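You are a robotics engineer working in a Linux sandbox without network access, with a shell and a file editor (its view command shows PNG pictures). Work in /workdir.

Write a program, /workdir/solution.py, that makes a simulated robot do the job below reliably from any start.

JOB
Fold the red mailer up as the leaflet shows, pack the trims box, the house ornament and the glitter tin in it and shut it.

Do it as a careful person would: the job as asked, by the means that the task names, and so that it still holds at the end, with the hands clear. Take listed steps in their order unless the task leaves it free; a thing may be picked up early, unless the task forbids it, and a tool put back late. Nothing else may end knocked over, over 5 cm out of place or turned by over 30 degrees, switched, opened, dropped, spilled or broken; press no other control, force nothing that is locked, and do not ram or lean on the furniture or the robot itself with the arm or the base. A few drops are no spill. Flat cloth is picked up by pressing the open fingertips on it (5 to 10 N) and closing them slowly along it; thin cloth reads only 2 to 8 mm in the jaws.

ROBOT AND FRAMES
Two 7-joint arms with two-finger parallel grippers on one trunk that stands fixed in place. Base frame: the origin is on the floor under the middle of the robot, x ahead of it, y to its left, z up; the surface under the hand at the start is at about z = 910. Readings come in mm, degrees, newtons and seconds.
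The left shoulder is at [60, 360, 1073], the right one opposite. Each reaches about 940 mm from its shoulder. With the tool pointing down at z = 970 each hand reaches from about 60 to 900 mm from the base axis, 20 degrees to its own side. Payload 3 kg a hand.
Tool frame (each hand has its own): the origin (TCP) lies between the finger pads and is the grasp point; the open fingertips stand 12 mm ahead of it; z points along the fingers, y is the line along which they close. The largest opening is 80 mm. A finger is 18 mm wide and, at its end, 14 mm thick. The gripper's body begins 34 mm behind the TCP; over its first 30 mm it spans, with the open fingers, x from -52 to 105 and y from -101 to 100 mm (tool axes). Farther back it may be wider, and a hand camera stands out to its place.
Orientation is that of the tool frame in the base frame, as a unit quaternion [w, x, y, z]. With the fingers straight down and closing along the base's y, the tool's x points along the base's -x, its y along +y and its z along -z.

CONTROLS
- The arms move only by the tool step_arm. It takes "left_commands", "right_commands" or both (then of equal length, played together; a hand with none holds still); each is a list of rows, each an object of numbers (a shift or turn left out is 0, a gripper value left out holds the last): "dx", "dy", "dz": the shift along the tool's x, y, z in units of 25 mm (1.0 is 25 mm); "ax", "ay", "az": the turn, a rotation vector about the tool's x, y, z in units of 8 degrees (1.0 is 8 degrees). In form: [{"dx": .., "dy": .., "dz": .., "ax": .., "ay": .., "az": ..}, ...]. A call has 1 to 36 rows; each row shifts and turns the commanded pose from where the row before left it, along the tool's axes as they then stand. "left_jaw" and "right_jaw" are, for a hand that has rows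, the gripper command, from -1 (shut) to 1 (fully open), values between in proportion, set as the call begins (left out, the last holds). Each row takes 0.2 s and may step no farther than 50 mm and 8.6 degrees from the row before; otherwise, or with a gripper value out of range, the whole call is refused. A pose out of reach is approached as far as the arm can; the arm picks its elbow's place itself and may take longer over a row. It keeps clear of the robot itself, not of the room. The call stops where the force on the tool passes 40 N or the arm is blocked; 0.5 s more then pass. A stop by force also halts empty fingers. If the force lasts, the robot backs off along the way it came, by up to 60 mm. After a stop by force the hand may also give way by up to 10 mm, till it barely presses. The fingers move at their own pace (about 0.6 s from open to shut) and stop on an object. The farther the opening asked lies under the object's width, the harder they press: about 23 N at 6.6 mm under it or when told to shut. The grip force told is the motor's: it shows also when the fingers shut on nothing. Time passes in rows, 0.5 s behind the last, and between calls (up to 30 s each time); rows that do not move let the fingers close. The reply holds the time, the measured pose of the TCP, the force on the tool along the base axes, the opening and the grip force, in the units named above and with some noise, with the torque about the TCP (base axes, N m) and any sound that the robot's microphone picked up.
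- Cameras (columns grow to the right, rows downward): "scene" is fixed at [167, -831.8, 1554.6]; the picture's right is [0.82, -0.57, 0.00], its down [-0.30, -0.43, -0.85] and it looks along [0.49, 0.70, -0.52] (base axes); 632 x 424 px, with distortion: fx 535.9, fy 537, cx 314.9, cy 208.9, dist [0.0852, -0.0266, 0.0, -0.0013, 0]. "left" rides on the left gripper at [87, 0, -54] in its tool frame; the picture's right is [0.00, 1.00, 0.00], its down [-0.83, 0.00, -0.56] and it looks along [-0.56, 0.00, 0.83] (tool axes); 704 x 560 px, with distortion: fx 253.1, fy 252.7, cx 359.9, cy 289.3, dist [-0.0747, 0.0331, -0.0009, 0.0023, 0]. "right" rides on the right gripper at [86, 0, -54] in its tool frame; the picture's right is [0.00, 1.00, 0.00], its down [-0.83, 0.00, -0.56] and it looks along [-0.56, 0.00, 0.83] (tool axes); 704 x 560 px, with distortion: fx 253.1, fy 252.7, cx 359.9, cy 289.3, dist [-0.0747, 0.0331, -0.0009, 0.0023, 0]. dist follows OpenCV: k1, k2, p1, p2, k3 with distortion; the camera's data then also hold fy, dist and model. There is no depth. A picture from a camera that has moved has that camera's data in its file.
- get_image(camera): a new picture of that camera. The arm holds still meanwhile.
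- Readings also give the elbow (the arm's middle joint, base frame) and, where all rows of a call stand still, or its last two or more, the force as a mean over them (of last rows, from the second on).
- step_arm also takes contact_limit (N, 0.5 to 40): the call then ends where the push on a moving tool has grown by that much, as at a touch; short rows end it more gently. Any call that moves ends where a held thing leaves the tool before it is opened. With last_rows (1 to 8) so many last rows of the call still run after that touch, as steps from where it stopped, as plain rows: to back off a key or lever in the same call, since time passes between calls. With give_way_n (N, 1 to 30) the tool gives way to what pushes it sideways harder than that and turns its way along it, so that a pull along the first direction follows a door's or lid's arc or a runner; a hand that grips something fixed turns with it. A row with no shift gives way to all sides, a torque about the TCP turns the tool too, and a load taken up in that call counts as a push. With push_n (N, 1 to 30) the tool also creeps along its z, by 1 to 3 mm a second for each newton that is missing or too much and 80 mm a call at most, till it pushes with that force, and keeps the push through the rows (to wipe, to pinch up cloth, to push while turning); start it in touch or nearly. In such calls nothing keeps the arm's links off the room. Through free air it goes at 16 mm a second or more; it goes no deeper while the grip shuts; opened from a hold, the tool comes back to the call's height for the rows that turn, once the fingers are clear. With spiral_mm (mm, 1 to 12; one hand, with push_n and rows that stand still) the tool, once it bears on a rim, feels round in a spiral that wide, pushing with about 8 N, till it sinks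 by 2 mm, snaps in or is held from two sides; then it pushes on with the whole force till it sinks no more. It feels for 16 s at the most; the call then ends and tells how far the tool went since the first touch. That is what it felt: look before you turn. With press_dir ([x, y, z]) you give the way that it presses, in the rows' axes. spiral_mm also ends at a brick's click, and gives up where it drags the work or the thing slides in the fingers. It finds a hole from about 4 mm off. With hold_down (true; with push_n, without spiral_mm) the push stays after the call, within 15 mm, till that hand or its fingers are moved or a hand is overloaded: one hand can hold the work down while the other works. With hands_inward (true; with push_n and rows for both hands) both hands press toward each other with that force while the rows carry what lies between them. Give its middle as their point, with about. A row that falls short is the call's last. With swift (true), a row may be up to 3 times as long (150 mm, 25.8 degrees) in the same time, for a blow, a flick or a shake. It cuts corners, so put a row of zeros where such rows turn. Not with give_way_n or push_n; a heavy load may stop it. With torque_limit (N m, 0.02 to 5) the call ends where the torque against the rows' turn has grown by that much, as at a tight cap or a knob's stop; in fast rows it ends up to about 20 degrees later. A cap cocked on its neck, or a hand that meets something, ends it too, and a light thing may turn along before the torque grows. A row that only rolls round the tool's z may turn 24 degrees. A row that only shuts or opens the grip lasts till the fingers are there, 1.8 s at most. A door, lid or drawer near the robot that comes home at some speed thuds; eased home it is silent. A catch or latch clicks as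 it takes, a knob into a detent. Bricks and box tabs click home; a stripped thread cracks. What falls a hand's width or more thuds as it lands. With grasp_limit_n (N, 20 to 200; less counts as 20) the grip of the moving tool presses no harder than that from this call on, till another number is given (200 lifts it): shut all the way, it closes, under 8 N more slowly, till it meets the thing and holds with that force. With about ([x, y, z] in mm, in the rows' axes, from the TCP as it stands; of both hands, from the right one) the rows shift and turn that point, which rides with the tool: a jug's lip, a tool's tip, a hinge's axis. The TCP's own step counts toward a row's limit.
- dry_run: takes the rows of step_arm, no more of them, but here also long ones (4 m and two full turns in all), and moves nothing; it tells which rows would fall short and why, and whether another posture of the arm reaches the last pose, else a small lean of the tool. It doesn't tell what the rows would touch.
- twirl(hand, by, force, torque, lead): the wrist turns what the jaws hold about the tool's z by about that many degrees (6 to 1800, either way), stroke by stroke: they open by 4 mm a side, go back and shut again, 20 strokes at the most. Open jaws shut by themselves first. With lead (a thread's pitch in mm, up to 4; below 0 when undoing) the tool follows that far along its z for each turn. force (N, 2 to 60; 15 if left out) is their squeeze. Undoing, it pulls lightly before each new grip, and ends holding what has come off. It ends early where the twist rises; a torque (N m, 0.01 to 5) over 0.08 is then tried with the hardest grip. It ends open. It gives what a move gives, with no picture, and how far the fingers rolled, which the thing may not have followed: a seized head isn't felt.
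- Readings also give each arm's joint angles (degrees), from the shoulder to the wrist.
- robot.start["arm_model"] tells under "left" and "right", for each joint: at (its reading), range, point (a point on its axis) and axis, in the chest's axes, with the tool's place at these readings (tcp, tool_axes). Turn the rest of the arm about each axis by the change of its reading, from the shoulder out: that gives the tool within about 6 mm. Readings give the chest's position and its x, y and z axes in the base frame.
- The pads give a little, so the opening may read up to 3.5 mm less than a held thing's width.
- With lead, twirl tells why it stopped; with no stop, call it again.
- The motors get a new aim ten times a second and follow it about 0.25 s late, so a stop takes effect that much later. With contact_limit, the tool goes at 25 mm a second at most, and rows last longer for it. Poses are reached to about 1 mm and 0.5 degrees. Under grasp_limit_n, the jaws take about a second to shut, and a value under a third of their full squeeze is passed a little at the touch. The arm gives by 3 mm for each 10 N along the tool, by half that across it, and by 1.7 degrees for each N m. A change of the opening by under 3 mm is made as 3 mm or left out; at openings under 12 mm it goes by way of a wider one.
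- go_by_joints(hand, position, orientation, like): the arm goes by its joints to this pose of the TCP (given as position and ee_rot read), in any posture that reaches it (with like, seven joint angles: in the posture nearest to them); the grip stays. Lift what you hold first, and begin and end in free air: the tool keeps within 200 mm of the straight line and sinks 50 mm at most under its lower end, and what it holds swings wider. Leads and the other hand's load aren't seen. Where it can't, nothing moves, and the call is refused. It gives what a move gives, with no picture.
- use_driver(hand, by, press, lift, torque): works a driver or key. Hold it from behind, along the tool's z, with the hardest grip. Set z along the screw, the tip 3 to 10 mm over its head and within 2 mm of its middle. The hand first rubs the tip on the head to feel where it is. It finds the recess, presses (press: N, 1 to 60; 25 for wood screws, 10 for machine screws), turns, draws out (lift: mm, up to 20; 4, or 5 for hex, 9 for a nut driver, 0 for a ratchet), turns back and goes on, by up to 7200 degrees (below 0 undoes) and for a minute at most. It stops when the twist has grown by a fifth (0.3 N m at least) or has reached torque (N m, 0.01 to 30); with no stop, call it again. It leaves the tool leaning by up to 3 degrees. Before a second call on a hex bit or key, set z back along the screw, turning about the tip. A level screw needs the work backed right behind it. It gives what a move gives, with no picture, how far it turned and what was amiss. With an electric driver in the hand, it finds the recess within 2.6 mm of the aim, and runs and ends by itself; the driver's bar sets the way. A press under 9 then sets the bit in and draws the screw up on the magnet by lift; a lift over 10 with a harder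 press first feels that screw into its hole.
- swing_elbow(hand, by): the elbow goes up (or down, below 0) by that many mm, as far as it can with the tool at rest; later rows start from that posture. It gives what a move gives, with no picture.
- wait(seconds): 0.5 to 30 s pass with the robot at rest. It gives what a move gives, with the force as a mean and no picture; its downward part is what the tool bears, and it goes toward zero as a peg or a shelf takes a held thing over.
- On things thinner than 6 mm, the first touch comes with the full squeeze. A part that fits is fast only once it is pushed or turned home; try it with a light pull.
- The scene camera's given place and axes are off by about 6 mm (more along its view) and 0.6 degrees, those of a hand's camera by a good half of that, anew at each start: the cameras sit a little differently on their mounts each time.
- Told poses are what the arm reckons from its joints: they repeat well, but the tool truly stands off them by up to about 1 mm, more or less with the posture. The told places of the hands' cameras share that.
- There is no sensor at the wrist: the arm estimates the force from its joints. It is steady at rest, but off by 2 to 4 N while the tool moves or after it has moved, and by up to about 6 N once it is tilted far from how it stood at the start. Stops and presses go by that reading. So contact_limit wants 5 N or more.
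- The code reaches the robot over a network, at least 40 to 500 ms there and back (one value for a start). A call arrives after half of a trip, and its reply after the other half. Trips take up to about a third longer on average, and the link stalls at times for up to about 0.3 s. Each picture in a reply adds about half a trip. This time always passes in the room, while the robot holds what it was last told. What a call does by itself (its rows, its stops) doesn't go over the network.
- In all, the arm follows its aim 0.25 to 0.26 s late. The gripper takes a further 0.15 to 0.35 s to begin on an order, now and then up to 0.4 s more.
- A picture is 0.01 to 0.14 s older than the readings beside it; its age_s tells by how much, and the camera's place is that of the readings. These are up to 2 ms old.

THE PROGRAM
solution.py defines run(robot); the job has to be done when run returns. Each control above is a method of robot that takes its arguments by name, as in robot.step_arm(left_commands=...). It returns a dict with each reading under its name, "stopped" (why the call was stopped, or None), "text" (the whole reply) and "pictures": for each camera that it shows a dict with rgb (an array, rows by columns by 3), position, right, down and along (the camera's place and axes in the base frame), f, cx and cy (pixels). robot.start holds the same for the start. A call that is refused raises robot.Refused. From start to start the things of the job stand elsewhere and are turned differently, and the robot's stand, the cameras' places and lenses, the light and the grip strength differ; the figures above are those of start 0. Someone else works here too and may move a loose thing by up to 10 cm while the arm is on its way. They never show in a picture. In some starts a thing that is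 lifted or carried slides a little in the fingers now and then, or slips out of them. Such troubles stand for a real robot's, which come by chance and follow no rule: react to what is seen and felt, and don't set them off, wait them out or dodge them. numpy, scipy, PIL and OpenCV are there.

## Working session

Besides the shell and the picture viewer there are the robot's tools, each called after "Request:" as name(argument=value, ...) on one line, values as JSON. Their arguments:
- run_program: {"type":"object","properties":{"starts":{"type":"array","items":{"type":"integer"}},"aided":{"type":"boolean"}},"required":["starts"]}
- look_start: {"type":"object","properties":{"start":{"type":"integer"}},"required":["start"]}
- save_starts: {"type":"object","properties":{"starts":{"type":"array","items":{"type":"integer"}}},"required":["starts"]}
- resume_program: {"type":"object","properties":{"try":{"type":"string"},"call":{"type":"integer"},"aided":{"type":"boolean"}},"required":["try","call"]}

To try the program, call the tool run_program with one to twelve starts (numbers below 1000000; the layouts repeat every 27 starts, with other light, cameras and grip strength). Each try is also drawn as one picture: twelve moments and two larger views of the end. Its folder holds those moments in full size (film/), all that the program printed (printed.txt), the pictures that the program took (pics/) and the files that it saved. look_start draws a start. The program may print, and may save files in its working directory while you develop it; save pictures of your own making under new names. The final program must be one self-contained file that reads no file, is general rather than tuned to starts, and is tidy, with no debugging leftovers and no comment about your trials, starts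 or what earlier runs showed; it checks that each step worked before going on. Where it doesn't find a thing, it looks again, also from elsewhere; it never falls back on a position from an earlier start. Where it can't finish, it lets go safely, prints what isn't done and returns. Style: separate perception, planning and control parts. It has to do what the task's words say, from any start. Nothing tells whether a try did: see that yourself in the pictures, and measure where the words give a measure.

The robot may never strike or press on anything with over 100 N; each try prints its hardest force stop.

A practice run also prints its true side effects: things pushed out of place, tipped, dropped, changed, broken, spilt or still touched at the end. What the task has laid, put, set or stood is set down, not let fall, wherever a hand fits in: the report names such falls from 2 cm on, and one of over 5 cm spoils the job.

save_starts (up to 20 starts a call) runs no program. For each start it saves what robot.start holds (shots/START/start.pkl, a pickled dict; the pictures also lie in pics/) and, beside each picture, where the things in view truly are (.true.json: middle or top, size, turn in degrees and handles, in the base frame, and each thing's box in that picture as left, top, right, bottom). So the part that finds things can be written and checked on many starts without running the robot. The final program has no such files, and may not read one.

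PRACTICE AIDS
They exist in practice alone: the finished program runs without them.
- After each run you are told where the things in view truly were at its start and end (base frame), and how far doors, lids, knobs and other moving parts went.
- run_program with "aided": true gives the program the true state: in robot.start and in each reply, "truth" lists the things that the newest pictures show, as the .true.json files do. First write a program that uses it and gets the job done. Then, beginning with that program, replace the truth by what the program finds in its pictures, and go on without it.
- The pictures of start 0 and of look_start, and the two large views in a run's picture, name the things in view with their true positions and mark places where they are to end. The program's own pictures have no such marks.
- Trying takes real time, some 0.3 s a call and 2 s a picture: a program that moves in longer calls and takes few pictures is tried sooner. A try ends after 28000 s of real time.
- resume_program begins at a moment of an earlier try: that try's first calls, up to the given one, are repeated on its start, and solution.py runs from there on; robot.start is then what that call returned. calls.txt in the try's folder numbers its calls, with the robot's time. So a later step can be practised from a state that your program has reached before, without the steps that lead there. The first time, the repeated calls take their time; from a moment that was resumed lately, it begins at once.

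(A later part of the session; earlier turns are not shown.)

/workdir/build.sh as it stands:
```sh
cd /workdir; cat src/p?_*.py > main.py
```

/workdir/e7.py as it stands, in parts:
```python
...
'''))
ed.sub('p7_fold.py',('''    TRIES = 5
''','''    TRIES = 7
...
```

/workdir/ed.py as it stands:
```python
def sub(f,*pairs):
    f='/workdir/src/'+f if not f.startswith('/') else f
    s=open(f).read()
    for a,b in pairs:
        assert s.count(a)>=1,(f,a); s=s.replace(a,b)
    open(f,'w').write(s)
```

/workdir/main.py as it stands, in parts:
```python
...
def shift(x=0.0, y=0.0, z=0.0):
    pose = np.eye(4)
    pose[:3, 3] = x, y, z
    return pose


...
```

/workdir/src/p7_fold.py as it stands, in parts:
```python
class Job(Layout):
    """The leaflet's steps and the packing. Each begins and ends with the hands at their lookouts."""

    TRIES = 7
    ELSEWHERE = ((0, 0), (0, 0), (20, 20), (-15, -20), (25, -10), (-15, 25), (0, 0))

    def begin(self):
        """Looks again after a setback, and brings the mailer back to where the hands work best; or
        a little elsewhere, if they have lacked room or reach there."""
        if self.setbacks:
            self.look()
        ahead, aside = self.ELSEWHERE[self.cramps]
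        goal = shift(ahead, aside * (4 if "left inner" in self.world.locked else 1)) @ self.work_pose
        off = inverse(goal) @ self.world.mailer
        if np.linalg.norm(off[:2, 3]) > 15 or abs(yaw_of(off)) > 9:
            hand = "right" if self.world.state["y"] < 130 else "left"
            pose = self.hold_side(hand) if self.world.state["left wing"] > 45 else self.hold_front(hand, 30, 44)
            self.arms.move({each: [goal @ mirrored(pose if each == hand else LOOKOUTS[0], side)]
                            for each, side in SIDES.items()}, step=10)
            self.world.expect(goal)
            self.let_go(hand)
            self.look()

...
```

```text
truly, parts that move: red mailer right inner wall turns from 90 (shut) to 0 (open) degrees: 0 at the start, 0 to 109.8 on the way, 93.3 at the end; red mailer left front ear turns from 90 (shut) to 0 (open) degrees: -0 at the start, -37.8 to 126.3 on the way, 89.5 at the end; red mailer left outer wall turns from 90 (shut) to 0 (open) degrees: -0 at the start, -0 to 90.4 on the way, 89.6 at the end; red mailer front wall turns from 90 (shut) to 0 (open) degrees: 0 at the start, 0 to 149.9 on the way, 89.3 at the end; red mailer right wall top turns from 90 (shut) to 0 (open) degrees: 0 at the start, -0.3 to 99.1 on the way, 86.1 at the end; red mailer right outer wall turns from 90 (shut) to 0 (open) degrees: -0 at the start, -2.4 to 90.4 on the way, 89.6 at the end; red mailer left wall top turns from 90 (shut) to 0 (open) degrees: 0 at the start, 0 to 99.3 on the way, 89.5 at the end; red mailer left inner wall turns from 90 (shut) to 0 (open) degrees: 0 at the start, 0 to 109.6 on the way, 89.9 at the end

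start 173: the program ran to its end; ended at 1074 s after 718 calls; force stops 0; side effects: none; picture: runs/160_start173/film.png
truly, at the start (base frame, mm): red mailer middle [644.0, 201.0, 911.0], turned -108.0 degrees; trims box middle [756.0, -109.0, 919.0], turned 145.0 degrees; red mailer inside top [648.0, 200.0, 913.0], turned -108.0 degrees; house ornament middle [542.0, -161.0, 919.0], turned -127.0 degrees; glitter tin middle [477.0, 35.0, 919.0], turned -19.0 degrees; red mailer front wall middle [560.0, 228.0, 911.0], turned to 0.0 degrees (shut 90.0, open 0.0); red mailer right front ear middle [525.0, 114.0, 911.0], turned to -0.0 degrees (shut 90.0, open 0.0); red mailer left front ear middle [598.0, 341.0, 911.0], turned to -0.0 degrees (shut 90.0, open 0.0); snowy tree middle [565.0, -257.0, 957.0], turned -90.0 degrees; snowy tree middle [618.0, -310.0, 957.0], turned -90.0 degrees; red mailer right outer wall middle [603.0, 75.0, 911.0], turned to -0.0 degrees (shut 90.0, open 0.0); red door gable middle [502.0, -350.0, 975.0], turned -135.0 degrees; red mailer right wall top middle [592.0, 39.0, 911.0], turned to 0.0 degrees (shut 90.0, open 0.0); red mailer left outer wall middle [684.0, 327.0, 911.0], turned to -0.0 degrees (shut 90.0, open 0.0); red mailer right inner wall middle [581.0, 4.0, 911.0], turned to 0.0 degrees (shut 90.0, open 0.0); window wall middle [472.0, -320.0, 949.0], turned -135.0 degrees
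truly, at the end (base frame, mm): red mailer right wall top middle [562.0, 4.0, 980.0], turned to 88.6 degrees (shut 90.0, open 0.0); red mailer left wall top middle [562.0, 194.0, 980.0], turned to 89.4 degrees (shut 90.0, open 0.0); red mailer right lid wing middle [564.0, 12.0, 952.0], turned to 90.3 degrees (shut 90.0, open 0.0); red mailer left lid wing middle [564.0, 186.0, 952.0], turned to 90.3 degrees (shut 90.0, open 0.0); red mailer right outer wall middle [562.0, 0.0, 946.0], turned to 89.6 degrees (shut 90.0, open 0.0); red mailer left outer wall middle [562.0, 197.0, 946.0], turned to 89.6 degrees (shut 90.0, open 0.0); red mailer right inner wall middle [562.0, 7.0, 946.0], turned to 90.8 degrees (shut 90.0, open 0.0); red mailer left inner wall middle [562.0, 190.0, 946.0], turned to 90.0 degrees (shut 90.0, open 0.0); red mailer lid middle [562.0, 99.0, 977.0], turned to 91.4 degrees (shut 90.0, open 0.0); red mailer front wall middle [508.0, 99.0, 945.0], turned to 89.3 degrees (shut 90.0, open 0.0); window wall middle [442.0, -290.0, 949.0], turned -135.0 degrees; snowy tree middle [565.0, -257.0, 957.0], turned -90.0 degrees; window wall middle [472.0, -320.0, 949.0], turned -135.0 degrees; red door gable middle [502.0, -350.0, 975.0], turned -135.0 degrees; dishwasher tablet middle [620.0, 460.0, 917.0], turned -66.0 degrees; wall holder middle [487.0, -335.0, 919.0], turned -135.0 degrees
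truly, parts that move: red mailer front wall turns from 90 (shut) to 0 (open) degrees: 0 at the start, 0 to 147.3 on the way, 89.3 at the end; red mailer right front ear turns from 90 (shut) to 0 (open) degrees: -0 at the start, -27.9 to 124.6 on the way, 89.5 at the end; red mailer left front ear turns from 90 (shut) to 0 (open) degrees: -0 at the start, -27.9 to 122.7 on the way, 89.5 at the end; red mailer right outer wall turns from 90 (shut) to 0 (open) degrees: -0 at the start, -2.3 to 90.4 on the way, 89.6 at the end; red mailer right wall top turns from 90 (shut) to 0 (open) degrees: 0 at the start, -0.4 to 98.1 on the way, 88.6 at the end; red mailer left outer wall turns from 90 (shut) to 0 (open) degrees: -0 at the start, -0 to 90.4 on the way, 89.6 at the end; red mailer right inner wall turns from 90 (shut) to 0 (open) degrees: 0 at the start, 0 to 103.3 on the way, 90.8 at the end; red mailer right back ear turns from 90 (shut) to 0 (open) degrees: 0 at the start, -27.6 to 135.7 on the way, 89.5 at the end

start 174: the program ran to its end; ended at 1546 s after 1044 calls; force stops 0; side effects: none; picture: runs/160_start174/film.png
truly, at the start (base frame, mm): red mailer middle [625.0, 159.0, 911.0], turned -101.0 degrees; trims box middle [663.0, -142.0, 919.0], turned 14.0 degrees; red mailer inside top [629.0, 158.0, 913.0], turned -101.0 degrees; house ornament middle [536.0, -158.0, 919.0], turned -80.0 degrees; glitter tin middle [818.0, -93.0, 919.0], turned 151.0 degrees; snowy tree middle [565.0, -257.0, 957.0], turned -90.0 degrees; snowy tree middle [618.0, -310.0, 957.0], turned -90.0 degrees; red mailer left front ear middle [564.0, 292.0, 911.0], turned to -0.0 degrees (shut 90.0, open 0.0); red mailer left outer wall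 middle [651.0, 289.0, 911.0], turned to -0.0 degrees (shut 90.0, open 0.0); red door gable middle [502.0, -350.0, 975.0], turned -135.0 degrees; red mailer front wall middle [539.0, 176.0, 911.0], turned to 0.0 degrees (shut 90.0, open 0.0); blue window gable middle [531.0, -380.0, 975.0], turned -135.0 degrees; red mailer left wall top middle [659.0, 325.0, 911.0], turned to 0.0 degrees (shut 90.0, open 0.0); window wall middle [472.0, -320.0, 949.0], turned -135.0 degrees; window wall middle [442.0, -290.0, 949.0], turned -135.0 degrees; red mailer left back ear middle [734.0, 258.0, 911.0], turned to 0.0 degrees (shut 90.0, open 0.0)
truly, at the end (base frame, mm): red mailer right wall top middle [561.0, 0.0, 980.0], turned to 88.2 degrees (shut 90.0, open 0.0); red mailer left wall top middle [562.0, 191.0, 980.0], turned to 88.4 degrees (shut 90.0, open 0.0); red mailer right front ear middle [531.0, 0.0, 944.0], turned to 89.5 degrees (shut 90.0, open 0.0); red mailer left front ear middle [531.0, 191.0, 944.0], turned to 89.5 degrees (shut 90.0, open 0.0); red mailer right lid wing middle [563.0, 9.0, 952.0], turned to 90.7 degrees (shut 90.0, open 0.0); red mailer left lid wing middle [563.0, 182.0, 952.0], turned to 90.3 degrees (shut 90.0, open 0.0); red mailer right outer wall middle [561.0, -3.0, 946.0], turned to 89.6 degrees (shut 90.0, open 0.0); red mailer left outer wall middle [562.0, 194.0, 946.0], turned to 89.6 degrees (shut 90.0, open 0.0); red mailer right inner wall middle [561.0, 4.0, 946.0], turned to 91.2 degrees (shut 90.0, open 0.0); red mailer left inner wall middle [562.0, 187.0, 946.0], turned to 91.0 degrees (shut 90.0, open 0.0); red mailer lid middle [562.0, 95.0, 977.0], turned to 91.2 degrees (shut 90.0, open 0.0); red mailer front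 wall middle [507.0, 96.0, 945.0], turned to 89.2 degrees (shut 90.0, open 0.0); red mailer tuck flap middle [510.0, 96.0, 945.0], turned to 88.4 degrees (shut 90.0, open 0.0); window wall middle [442.0, -290.0, 949.0], turned -135.0 degrees; red mailer back wall middle [615.0, 95.0, 946.0], turned to 91.1 degrees (shut 90.0, open 0.0); snowy tree middle [565.0, -257.0, 957.0], turned -90.0 degrees
truly, parts that move: red mailer left front ear turns from 90 (shut) to 0 (open) degrees: -0 at the start, -25.2 to 123 on the way, 89.5 at the end; red mailer left outer wall turns from 90 (shut) to 0 (open) degrees: -0 at the start, -0.1 to 90.4 on the way, 89.6 at the end; red mailer front wall turns from 90 (shut) to 0 (open) degrees: 0 at the start, 0 to 146.1 on the way, 89.2 at the end; red mailer left wall top turns from 90 (shut) to 0 (open) degrees: 0 at the start, 0 to 99.5 on the way, 88.4 at the end; red mailer left back ear turns from 90 (shut) to 0 (open) degrees: 0 at the start, -25 to 132.4 on the way, 89.5 at the end; red mailer right wall top turns from 90 (shut) to 0 (open) degrees: 0 at the start, -0.2 to 95.8 on the way, 88.2 at the end; red mailer right outer wall turns from 90 (shut) to 0 (open) degrees: -0 at the start, -2.1 to 90.4 on the way, 89.6 at the end; red mailer right inner wall turns from 90 (shut) to 0 (open) degrees: 0 at the start, 0 to 109.6 on the way, 91.2 at the end
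Trying to pack the trims box: the thing left the fingers.
Trying to pack the house ornament: a move of the right hand is out of reach.
Trying to pack the house ornament: a move of the right hand is out of reach.
Trying to pack the house ornament: the thing left the fingers.
Trying to pack the house ornament: the thing left the fingers.
Trying to pack the house ornament: a move of the right hand is out of reach.

start 175: the program ran to its end; ended at 943 s after 634 calls; force stops 0; side effects: none; picture: runs/160_start175/film.png
truly, at the start (base frame, mm): red mailer middle [665.0, 127.0, 911.0], turned -57.0 degrees; trims box middle [809.0, -215.0, 919.0], turned -9.0 degrees; red mailer inside top [668.0, 129.0, 913.0], turned -57.0 degrees; house ornament middle [586.0, -210.0, 919.0], turned 132.0 degrees; glitter tin middle [722.0, -197.0, 919.0], turned -149.0 degrees; red mailer left front ear middle [528.0, 180.0, 911.0], turned to -0.0 degrees (shut 90.0, open 0.0); red mailer left wall top middle [573.0, 270.0, 911.0], turned to 0.0 degrees (shut 90.0, open 0.0); red mailer left inner wall middle [553.0, 300.0, 911.0], turned to 0.0 degrees (shut 90.0, open 0.0); red mailer left outer wall middle [593.0, 238.0, 911.0], turned to -0.0 degrees (shut 90.0, open 0.0); red mailer front wall middle [591.0, 79.0, 911.0], turned to 0.0 degrees (shut 90.0, open 0.0); window wall middle [492.0, -340.0, 949.0], turned -135.0 degrees; red mailer left back ear middle [673.0, 273.0, 911.0], turned to 0.0 degrees (shut 90.0, open 0.0); window wall middle [522.0, -370.0, 949.0], turned -135.0 degrees; red door gable middle [552.0, -400.0, 975.0], turned -135.0 degrees; snowy tree middle [615.0, -307.0, 957.0], turned -90.0 degrees; blue window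 gable middle [581.0, -430.0, 975.0], turned -135.0 degrees
truly, at the end (base frame, mm): red mailer right wall top middle [572.0, 3.0, 980.0], turned to 87.6 degrees (shut 90.0, open 0.0); red mailer left wall top middle [573.0, 194.0, 980.0], turned to 90.2 degrees (shut 90.0, open 0.0); red mailer right front ear middle [541.0, 4.0, 944.0], turned to 89.5 degrees (shut 90.0, open 0.0); red mailer left front ear middle [542.0, 194.0, 944.0], turned to 89.5 degrees (shut 90.0, open 0.0); red mailer right lid wing middle [573.0, 12.0, 952.0], turned to 90.5 degrees (shut 90.0, open 0.0); red mailer left lid wing middle [574.0, 185.0, 952.0], turned to 90.4 degrees (shut 90.0, open 0.0); red mailer right outer wall middle [572.0, 0.0, 946.0], turned to 89.6 degrees (shut 90.0, open 0.0); red mailer left outer wall middle [573.0, 197.0, 946.0], turned to 89.6 degrees (shut 90.0, open 0.0); red mailer right inner wall middle [572.0, 7.0, 946.0], turned to 91.8 degrees (shut 90.0, open 0.0); red mailer left inner wall middle [573.0, 190.0, 946.0], turned to 89.2 degrees (shut 90.0, open 0.0); red mailer lid middle [573.0, 99.0, 977.0], turned to 91.1 degrees (shut 90.0, open 0.0); red mailer front wall middle [518.0, 99.0, 945.0], turned to 89.3 degrees (shut 90.0, open 0.0); red mailer tuck flap middle [521.0, 99.0, 945.0], turned to 88.5 degrees (shut 90.0, open 0.0); window wall middle [492.0, -340.0, 949.0], turned -135.0 degrees; dishwasher tablet middle [670.0, 410.0, 917.0], turned -66.0 degrees; snowy tree middle [615.0, -307.0, 957.0], turned -90.0 degrees
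truly, parts that move: red mailer left front ear turns from 90 (shut) to 0 (open) degrees: -0 at the start, -30.4 to 124.7 on the way, 89.5 at the end; red mailer left wall top turns from 90 (shut) to 0 (open) degrees: 0 at the start, 0 to 99.4 on the way, 90.2 at the end; red mailer left inner wall turns from 90 (shut) to 0 (open) degrees: 0 at the start, 0 to 106.5 on the way, 89.2 at the end; red mailer left outer wall turns from 90 (shut) to 0 (open) degrees: -0 at the start, -0 to 90.4 on the way, 89.6 at the end; red mailer front wall turns from 90 (shut) to 0 (open) degrees: 0 at the start, 0 to 148.1 on the way, 89.3 at the end; red mailer left back ear turns from 90 (shut) to 0 (open) degrees: 0 at the start, -31.9 to 134 on the way, 89.5 at the end; red mailer right front ear turns from 90 (shut) to 0 (open) degrees: -0 at the start, -30.4 to 127 on the way, 89.5 at the end; red mailer right outer wall turns from 90 (shut) to 0 (open) degrees: -0 at the start, -1.9 to 90.4 on the way, 89.6 at the end
```

```bash
cd /workdir && python3 - <<'EOF'
import ed
ed.sub('p7_fold.py',
('''    TRIES = 7
    ELSEWHERE = ((0, 0), (0, 0), (20, 20), (-15, -20), (25, -10), (-15, 25), (0, 0))
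''','''    TRIES = 10
    ELSEWHERE = ((0, 0), (0, 0), (20, 20), (-15, -20), (25, -10), (-15, 25))
'''),
('''        ahead, aside = self.ELSEWHERE[self.cramps]
        goal = shift(ahead, aside * (4 if "left inner" in self.world.locked else 1)) @ self.work_pose
''','''        ahead, aside = self.ELSEWHERE[self.cramps % len(self.ELSEWHERE)]
        aside *= (4 if "left inner" in self.world.locked else 1) * np.sign(130 - self.work_pose[1, 3])
        goal = shift(ahead, aside) @ self.work_pose
'''))
EOF
bash build.sh; grep -n "== \|DRY" runs/160_start174/log.txt | sed -n '9,40p' | cut -c1-220; grep -n "house ornament True" runs/160_start174/log.txt | cut -c1-120; for s in 161 166 167 170; do grep -h "force on the tool" runs/1{59,60}_start$s/log.txt 2>/dev/null| cut -c1-100; done; grep -n "^edge_pose\|def edge_pose" -A3 src/p4_room.py
```

```text
287:== 8 pack the trims box call 412 t=588
300:== TROUBLE #427 the thing left the fingers
343:== 9 pack the house ornament call 488 t=696
353:  #501 DRY reaches>_in_reach:1665 right hand would fall short: row 17, 18, 19 (row 17: joint 1 at its end (1 is at the shoulder); short by 54.0 mm and 0.0 degrees; another posture of the arm reaches the last pose)
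354:  #502 DRY reaches>_in_reach:1665 right hand would fall short: row 17, 18, 19 (row 17: joint 1 at its end (1 is at the shoulder); short by 54.0 mm and 0.0 degrees; another posture of the arm reaches the last pose)
357:  #505 DRY carry>_in_reach:1665 right hand would fall short: row 12, 13, 14, 15, 16, 17, 19 (row 12: joint 1 at its end (1 is at the shoulder); short by 22.0 mm and 0.0 degrees; another posture of the arm reaches the
358:== TROUBLE #505 a move of the right hand is out of reach
395:  #558 DRY reaches>_in_reach:1665 right hand would fall short: row 17, 18, 19 (row 17: joint 1 at its end (1 is at the shoulder); short by 54.0 mm and 0.0 degrees; another posture of the arm reaches the last pose)
396:  #559 DRY reaches>_in_reach:1665 right hand would fall short: row 17, 18, 19 (row 17: joint 1 at its end (1 is at the shoulder); short by 54.0 mm and 0.0 degrees; another posture of the arm reaches the last pose)
399:  #562 DRY carry>_in_reach:1665 right hand would fall short: row 12, 13, 14, 15, 16, 17, 19 (row 12: joint 1 at its end (1 is at the shoulder); short by 24.0 mm and 0.0 degrees; another posture of the arm reaches the
400:== TROUBLE #562 a move of the right hand is out of reach
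449:  #631 DRY reaches>_in_reach:1665 right hand would fall short: row 19, 20 (row 19: the arm is stretched; short by 42.0 mm and 0.0 degrees; no clear posture reaches the last pose from here; it does with the tool turne
450:  #632 DRY reaches>_in_reach:1665 right hand would fall short: row 19, 20 (row 19: the arm is stretched; short by 42.0 mm and 0.0 degrees; no clear posture reaches the last pose from here; it does with the tool turne
454:== TROUBLE #634 the thing left the fingers
481:== TROUBLE #677 the thing left the fingers
506:  #718 DRY reaches>_in_reach:1665 right hand would fall short: row 5, 6 (row 5: the arm is stretched; short by 28.0 mm and 8.0 degrees; no clear posture reaches the last pose from here; it does with the tool turned b
507:  #719 DRY reaches>_in_reach:1665 right hand would fall short: row 10, 11 (row 10: the arm is stretched; short by 37.0 mm and 0.0 degrees; no clear posture reaches the last pose from here; it does with the tool turne
508:  #720 DRY reaches>_in_reach:1665 right hand would fall short: row 11, 12 (row 11: the arm would meet the other arm; short by 37.0 mm and 0.0 degrees; no clear posture reaches the last pose from here; it does with th
509:  #721 DRY reaches>_in_reach:1665 right hand would fall short: row 11, 12 (row 11: the arm would meet the other arm; short by 37.0 mm and 0.0 degrees; no clear posture reaches the last pose from here; it does with th
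510:  #722 DRY reaches>_in_reach:1665 right hand would fall short: row 11, 12 (row 11: the arm is stretched; short by 37.0 mm and 0.0 degrees; no clear posture reaches the last pose from here; it does with the tool turne
511:  #723 DRY reaches>_in_reach:1665 right hand would fall short: row 10, 11 (row 10: the arm is stretched; short by 37.0 mm and 0.0 degrees; no clear posture reaches the last pose from here; it does with the tool turne
512:  #724 DRY reaches>_in_reach:1665 right hand would fall short: row 11, 12 (row 11: the arm would meet the other arm; short by 36.0 mm and 0.0 degrees; no clear posture reaches the last pose from here; it does with th
513:  #725 DRY reaches>_in_reach:1665 right hand would fall short: row 11, 12 (row 11: the arm is stretched; short by 37.0 mm and 0.0 degrees; no clear posture reaches the last pose from here; it does with the tool turne
514:  #726 DRY carry>_in_reach:1665 right hand would fall short: row 16, 17, 19 (row 16: the arm is stretched; short by 10.0 mm and 3.0 degrees; no clear posture reaches the last pose from here; it does with the tool tur
515:== TROUBLE #726 a move of the right hand is out of reach
601:== 10 pack the glitter tin call 842 t=1240
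659:== 11 fold the lid's wings call 917 t=1347
702:== 12 fold the tuck flap call 983 t=1442
725:== 13 shut the lid call 1015 t=1492
744:== END call 1044 t=1546
25: #47 house ornament True [ 537 -158  -79] err (array([ 0.6, -0.3,  0. ,  0.6]), 0) [343.  -14.6   9. ]
27: #50 house ornament True [ 537 -159  -80] err (array([ 1. , -0.9,  0. ,  0.4]), 0) [343.  -14.6   9. ]
38: #62 house ornament True [ 552 -148  -26] err (array([1.1, 0.6, 0. , 0.7]), 0) [334.    0.4   9. ]
346: #494 house ornament True [ 553 -147  -27] err (array([1.7, 1.6, 0. , 0.4]), 0) [336.1 -14.1   9. ]
348: #497 house ornament True [ 554 -146  -25] err (array([2.5, 3.1, 0. , 1.5]), 0) [336.1 -14.1   9. ]
382: #539 house ornament True [ 554 -148  -27] err (array([2. , 0.8, 0. , 0.2]), 0) [336.3 -13.    9. ]
388: #551 house ornament True [ 553 -147  -27] err (array([1.2, 1.6, 0. , 0. ]), 0) [336.  -13.1   9. ]
390: #554 house ornament True [ 554 -146  -26] err (array([2. , 3. , 0. , 1.4]), 0) [336.  -13.1   9. ]
424: #596 house ornament True [ 554 -149  -27] err (array([2.4, 1. , 0. , 0.2]), 0) [337.2 -12.9   9. ]
442: #624 house ornament True [ 554 -148  -27] err (array([1.7, 1.6, 0. , 0.2]), 0) [414.9 -29.3   9. ]
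444: #627 house ornament True [ 555 -147  -26] err (array([2.6, 2.7, 0. , 1.4]), 0) [414.9 -29.3   9. ]
468: #659 house ornament True [558 -26 -19] err (array([ 1.8,  0.4,  0. , -0.3]), 0) [290.7 -25.2   9. ]
474: #671 house ornament True [556 -25 -19] err (array([ 0.1,  0.5,  0. , -0.3]), 0) [290.9 -25.1   9. ]
476: #674 house ornament True [556 -26 -19] err (array([-0.2, -0.1,  0. , -0.4]), 0) [290.9 -25.1   9. ]
493: #699 house ornament True [554 -29 -17] err (array([1.9, 0.8, 0. , 0.5]), 0) [295.  -29.1   9. ]
499: #711 house ornament True [552 -29 -17] err (array([0.3, 1.3, 0. , 0.5]), 0) [295.1 -28.9   9. ]
501: #714 house ornament True [552 -30 -18] err (array([0.3, 0.4, 0. , 0.4]), 0) [295.1 -28.9   9. ]
535: #756 house ornament True [554 -30 -17] err (array([2.4, 0.4, 0. , 0.6]), 0) [294.7 -29.2   9. ]
556: #788 house ornament True [554 -31 -17] err (array([2.1, 0.8, 0. , 0.5]), 0) [136.7   8.1   9. ]
560: #795 house ornament True [552 -31 -18] err (array([0.4, 1.4, 0. , 0.4]), 0) [136.7   8.1   9. ]
562: #798 house ornament True [550 -36 -18] err (array([-2.4, -3.5,  0. ,  0. ]), 0) [136.7   8.1   9. ]
573: #810 house ornament True [699 -81 -10] err (array([-0.2,  0.5,  0. , -0. ]), 0) [185.2 155.3   9. ]
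576: #815 house ornament True [699 -80 -10] err (array([ 0.2,  0.5,  0. , -0.1]), 0) [185.2 155.3   9. ]
578: #818 house ornament True [699 -81 -11] err (array([ 0.2, -0.1,  0. , -0.8]), 0) [185.2 155.3   9. ]
596: #835 house ornament True [546  50 -89] err (array([ 1. , -0.1,  0. , -0.1]), 0) [54.7  0.8 12. ]
  #132 lift_front_wall>ease_off:1626 stopped in row 2 (left hand): the force on the tool passed its 
  #146 crease_back_wall>ease_off:1626 stopped in row 2 (right hand): the force on the tool passed it
  #162 lift_front_wall>ease_off:1626 stopped in row 2 (left hand): the force on the tool passed its 
  #175 crease_back_wall>ease_off:1626 stopped in row 2 (right hand): the force on the tool passed it
58:    def edge_pose(self, y, inland):
59-        """The pose of a mailer that faces the edge from that far behind it."""
60-        return flat_pose(self.edge[0] + self.edge[1] * y + inland, y, self.z, -90 - bearing(1, self.edge[1]))
61-
```

```bash
cd /workdir && bash build.sh && awk 'length>120' main.py | head && wc -l main.py && diff <(cat main_v159.py) main.py; head -30 solution.py
```

```text
2553 main.py
2120,2121c2120,2121
<     TRIES = 7
<     ELSEWHERE = ((0, 0), (0, 0), (20, 20), (-15, -20), (25, -10), (-15, 25), (0, 0))
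---
>     TRIES = 10
>     ELSEWHERE = ((0, 0), (0, 0), (20, 20), (-15, -20), (25, -10), (-15, 25))
2128,2129c2128,2130
<         ahead, aside = self.ELSEWHERE[self.cramps]
<         goal = shift(ahead, aside * (4 if "left inner" in self.world.locked else 1)) @ self.work_pose
---
>         ahead, aside = self.ELSEWHERE[self.cramps % len(self.ELSEWHERE)]
>         aside *= (4 if "left inner" in self.world.locked else 1) * np.sign(130 - self.work_pose[1, 3])
>         goal = shift(ahead, aside) @ self.work_pose
import sys; sys.path.insert(0,'/workdir')
import dev
def run(robot): dev.start(robot)
```

```bash
cd /workdir && cp main.py main_v161.py && cp -r src src_bak15 && cp main.py solution.py && python -c "import solution"
```

```text
(no output)
```

Request:
run_program(starts=[201,176,177,178,179,180,181,182,183,184,185,186])

```text
start 201: the program ran to its end; ended at 1217 s after 812 calls; force stops 0; side effects: none; picture: runs/161_start201/film.png
truly, at the start (base frame, mm): red mailer middle [625.0, 159.0, 911.0], turned -101.0 degrees; trims box middle [663.0, -142.0, 919.0], turned 14.0 degrees; red mailer inside top [629.0, 158.0, 913.0], turned -101.0 degrees; house ornament middle [536.0, -158.0, 919.0], turned -80.0 degrees; glitter tin middle [818.0, -93.0, 919.0], turned 151.0 degrees; red mailer left front ear middle [564.0, 292.0, 911.0], turned to -0.0 degrees (shut 90.0, open 0.0); red mailer front wall middle [539.0, 176.0, 911.0], turned to 0.0 degrees (shut 90.0, open 0.0); red mailer left outer wall middle [651.0, 289.0, 911.0], turned to -0.0 degrees (shut 90.0, open 0.0); red mailer left wall top middle [659.0, 325.0, 911.0], turned to 0.0 degrees (shut 90.0, open 0.0); red mailer left inner wall middle [666.0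, 361.0, 911.0], turned to 0.0 degrees (shut 90.0, open 0.0); red mailer right front ear middle [517.0, 59.0, 911.0], turned to -0.0 degrees (shut 90.0, open 0.0); dishwasher tablet middle [620.0, 460.0, 917.0], turned -66.0 degrees; red mailer left back ear middle [734.0, 258.0, 911.0], turned to 0.0 degrees (shut 90.0, open 0.0); red mailer back wall middle [712.0, 141.0, 911.0], turned to -0.0 degrees (shut 90.0, open 0.0); window wall middle [442.0, -290.0, 949.0], turned -135.0 degrees; red mailer right outer wall middle [600.0, 29.0, 911.0], turned to -0.0 degrees (shut 90.0, open 0.0)
truly, at the end (base frame, mm): red mailer right wall top middle [564.0, 1.0, 980.0], turned to 89.6 degrees (shut 90.0, open 0.0); red mailer left wall top middle [561.0, 191.0, 980.0], turned to 90.3 degrees (shut 90.0, open 0.0); red mailer right front ear middle [533.0, 1.0, 944.0], turned to 89.5 degrees (shut 90.0, open 0.0); red mailer left front ear middle [530.0, 191.0, 944.0], turned to 89.5 degrees (shut 90.0, open 0.0); red mailer right lid wing middle [565.0, 9.0, 953.0], turned to 90.7 degrees (shut 90.0, open 0.0); red mailer left lid wing middle [562.0, 183.0, 953.0], turned to 89.8 degrees (shut 90.0, open 0.0); red mailer right outer wall middle [564.0, -2.0, 946.0], turned to 89.6 degrees (shut 90.0, open 0.0); red mailer left outer wall middle [561.0, 195.0, 946.0], turned to 89.6 degrees (shut 90.0, open 0.0); red mailer right inner wall middle [564.0, 5.0, 946.0], turned to 89.8 degrees (shut 90.0, open 0.0); red mailer left inner wall middle [561.0, 188.0, 946.0], turned to 89.1 degrees (shut 90.0, open 0.0); red mailer lid middle [563.0, 96.0, 978.0], turned to 90.8 degrees (shut 90.0, open 0.0); red mailer front wall middle [508.0, 95.0, 945.0], turned to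 89.3 degrees (shut 90.0, open 0.0); red mailer tuck flap middle [511.0, 95.0, 946.0], turned to 88.9 degrees (shut 90.0, open 0.0); window wall middle [442.0, -290.0, 949.0], turned -135.0 degrees; red mailer back wall middle [616.0, 97.0, 946.0], turned to 91.1 degrees (shut 90.0, open 0.0); snowy tree middle [565.0, -257.0, 957.0], turned -90.0 degrees
truly, parts that move: red mailer left front ear turns from 90 (shut) to 0 (open) degrees: -0 at the start, -27.9 to 123.3 on the way, 89.5 at the end; red mailer front wall turns from 90 (shut) to 0 (open) degrees: 0 at the start, 0 to 147.4 on the way, 89.3 at the end; red mailer left outer wall turns from 90 (shut) to 0 (open) degrees: -0 at the start, -0.2 to 90.3 on the way, 89.6 at the end; red mailer left wall top turns from 90 (shut) to 0 (open) degrees: 0 at the start, 0 to 99 on the way, 90.3 at the end; red mailer left inner wall turns from 90 (shut) to 0 (open) degrees: 0 at the start, 0 to 107.2 on the way, 89.1 at the end; red mailer right front ear turns from 90 (shut) to 0 (open) degrees: -0 at the start, -27.9 to 128.3 on the way, 89.5 at the end; red mailer left back ear turns from 90 (shut) to 0 (open) degrees: 0 at the start, -27.1 to 131.6 on the way, 89.5 at the end; red mailer back wall turns from 90 (shut) to 0 (open) degrees: -0 at the start, -0.1 to 148.5 on the way, 91.1 at the end
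Trying to pack the house ornament: a move of the right hand is out of reach.
Trying to pack the house ornament: a move of the right hand is out of reach.
The mailer is folded, packed and shut.

start 176: the program ran to its end; ended at 990 s after 432 calls; force stops 5, the hardest at 55 N; side effects: none; picture: runs/161_start176/film.png
truly, at the start (base frame, mm): red mailer middle [617.0, 52.0, 911.0], turned -106.0 degrees; trims box middle [737.0, -217.0, 919.0], turned -51.0 degrees; red mailer inside top [621.0, 51.0, 913.0], turned -106.0 degrees; house ornament middle [526.0, -266.0, 919.0], turned 9.0 degrees; glitter tin middle [630.0, -259.0, 919.0], turned 67.0 degrees; window wall middle [442.0, -390.0, 949.0], turned -135.0 degrees; window wall middle [472.0, -420.0, 949.0], turned -135.0 degrees; red door gable middle [502.0, -450.0, 975.0], turned -135.0 degrees; red mailer left front ear middle [567.0, 190.0, 911.0], turned to -0.0 degrees (shut 90.0, open 0.0); red mailer left outer wall middle [654.0, 180.0, 911.0], turned to -0.0 degrees (shut 90.0, open 0.0); red mailer front wall middle [533.0, 76.0, 911.0], turned to 0.0 degrees (shut 90.0, open 0.0); blue window gable middle [531.0, -480.0, 975.0], turned -135.0 degrees; snowy tree middle [565.0, -357.0, 957.0], turned -90.0 degrees; red mailer left wall top middle [664.0, 215.0, 911.0], turned to 0.0 degrees (shut 90.0, open 0.0); wall holder middle [487.0, -435.0, 919.0], turned -135.0 degrees; red mailer left inner wall middle [675.0, 251.0, 911.0], turned to 0.0 degrees (shut 90.0, open 0.0)
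truly, at the end (base frame, mm): red mailer middle [529.0, 288.0, 911.0], turned -89.0 degrees; trims box middle [737.0, -217.0, 919.0], turned -51.0 degrees; red mailer inside top [533.0, 289.0, 913.0], turned -89.0 degrees; house ornament middle [526.0, -266.0, 919.0], turned 9.0 degrees; glitter tin middle [630.0, -259.0, 919.0], turned 67.0 degrees; window wall middle [442.0, -390.0, 949.0], turned -135.0 degrees; red mailer left front ear middle [479.0, 392.0, 950.0], turned to 66.9 degrees (shut 90.0, open 0.0); red door gable middle [502.0, -450.0, 975.0], turned -135.0 degrees; window wall middle [472.0, -420.0, 949.0], turned -135.0 degrees; red mailer left lid wing middle [620.0, 402.0, 1025.0], turned to -0.7 degrees (shut 90.0, open 0.0); red mailer tuck flap middle [650.0, 291.0, 1103.0], turned to -0.0 degrees (shut 90.0, open 0.0); blue window gable middle [531.0, -480.0, 975.0], turned -135.0 degrees; red mailer lid middle [622.0, 290.0, 1025.0], turned to -0.7 degrees (shut 90.0, open 0.0); red mailer front wall middle [461.0, 287.0, 942.0], turned to 65.4 degrees (shut 90.0, open 0.0); red mailer left back ear middle [570.0, 393.0, 950.0], turned to 68.1 degrees (shut 90.0, open 0.0); wall holder middle [487.0, -435.0, 919.0], turned -135.0 degrees
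truly, parts that move: red mailer left front ear turns from 90 (shut) to 0 (open) degrees: -0 at the start, -26.8 to 126.9 on the way, 66.9 at the end; red mailer left outer wall turns from 90 (shut) to 0 (open) degrees: -0 at the start, -0 to 1.1 on the way, 0 at the end; red mailer front wall turns from 90 (shut) to 0 (open) degrees: 0 at the start, 0 to 146.6 on the way, 65.4 at the end; red mailer left wall top turns from 90 (shut) to 0 (open) degrees: 0 at the start, 0 to 1.1 on the way, 1.1 at the end; red mailer left inner wall turns from 90 (shut) to 0 (open) degrees: 0 at the start, 0 to 1.1 on the way, 1.1 at the end; red mailer right back ear turns from 90 (shut) to 0 (open) degrees: 0 at the start, -27.8 to 134.1 on the way, 68.2 at the end; red mailer right wall top turns from 90 (shut) to 0 (open) degrees: 0 at the start, -0.8 to 2.3 on the way, -0.3 at the end; red mailer right outer wall turns from 90 (shut) to 0 (open) degrees: -0 at the start, -2 to 4.6 on the way, 0.3 at the end
Trying to roll the right wall in: stopped in row 11 (left hand): the force on the tool passed its limit at 48 N (the readings are from after the stop).
Trying to roll the right wall in: the mailer isn't seen as it should be.
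Trying to roll the right wall in: the mailer isn't seen as it should be.
Trying to roll the right wall in: the mailer isn't seen as it should be.
Trying to roll the right wall in: the mailer isn't seen as it should be.
Trying to roll the right wall in: the mailer isn't seen as it should be.
Trying to roll the right wall in: the mailer isn't seen as it should be.
Trying to roll the right wall in: the mailer isn't seen as it should be.
Trying to roll the right wall in: the mailer isn't seen as it should be.
Trying to roll the right wall in: the mailer isn't seen as it should be.
Not done: roll the right wall in; roll the left wall in; pack the trims box; pack the house ornament; pack the glitter tin; fold the lid's wings; fold the tuck flap; shut the lid

start 177: the program ran to its end; ended at 1163 s after 819 calls; force stops 0; side effects: none; picture: runs/161_start177/film.png
truly, at the start (base frame, mm): red mailer middle [728.0, 101.0, 911.0], turned 65.0 degrees; trims box middle [853.0, -226.0, 919.0], turned -95.0 degrees; red mailer inside top [724.0, 103.0, 913.0], turned 65.0 degrees; house ornament middle [662.0, -224.0, 919.0], turned 85.0 degrees; glitter tin middle [771.0, -134.0, 919.0], turned 156.0 degrees; red door gable middle [602.0, -400.0, 975.0], turned -135.0 degrees; window wall middle [542.0, -340.0, 949.0], turned -135.0 degrees; window wall middle [572.0, -370.0, 949.0], turned -135.0 degrees; blue window gable middle [631.0, -429.0, 975.0], turned -135.0 degrees; wall holder middle [587.0, -385.0, 919.0], turned -135.0 degrees; snowy tree middle [665.0, -307.0, 957.0], turned -90.0 degrees; red mailer right lid wing middle [618.0, 276.0, 911.0], turned to 0.0 degrees (shut 90.0, open 0.0); red mailer lid middle [570.0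, 175.0, 911.0], turned to -0.0 degrees (shut 90.0, open 0.0); red mailer right back ear middle [700.0, 245.0, 911.0], turned to 0.0 degrees (shut 90.0, open 0.0); red mailer back wall middle [648.0, 138.0, 911.0], turned to -0.0 degrees (shut 90.0, open 0.0); snowy tree middle [718.0, -360.0, 957.0], turned -90.0 degrees
truly, at the end (base frame, mm): red mailer right wall top middle [623.0, 7.0, 980.0], turned to 87.8 degrees (shut 90.0, open 0.0); red mailer left wall top middle [620.0, 197.0, 979.0], turned to 93.8 degrees (shut 90.0, open 0.0); red mailer right lid wing middle [625.0, 15.0, 952.0], turned to 89.5 degrees (shut 90.0, open 0.0); red mailer left lid wing middle [622.0, 189.0, 952.0], turned to 90.4 degrees (shut 90.0, open 0.0); red mailer right outer wall middle [623.0, 3.0, 946.0], turned to 89.6 degrees (shut 90.0, open 0.0); red mailer left outer wall middle [620.0, 201.0, 946.0], turned to 89.6 degrees (shut 90.0, open 0.0); red mailer right inner wall middle [623.0, 11.0, 946.0], turned to 91.6 degrees (shut 90.0, open 0.0); red mailer left inner wall middle [620.0, 193.0, 946.0], turned to 85.6 degrees (shut 90.0, open 0.0); red mailer lid middle [622.0, 102.0, 977.0], turned to 91.4 degrees (shut 90.0, open 0.0); red mailer front wall middle [567.0, 101.0, 945.0], turned to 89.3 degrees (shut 90.0, open 0.0); window wall middle [542.0, -340.0, 949.0], turned -135.0 degrees; dishwasher tablet middle [720.0, 410.0, 917.0], turned -66.0 degrees; snowy tree middle [665.0, -307.0, 957.0], turned -90.0 degrees; dishwasher program dial middle [553.0, 365.0, 797.0], turned to 0.0 degrees (shut 0.0, open 240.0); window wall middle [572.0, -370.0, 949.0], turned -135.0 degrees; dishwasher tablet middle [735.0, 470.0, 917.0], turned -78.0 degrees
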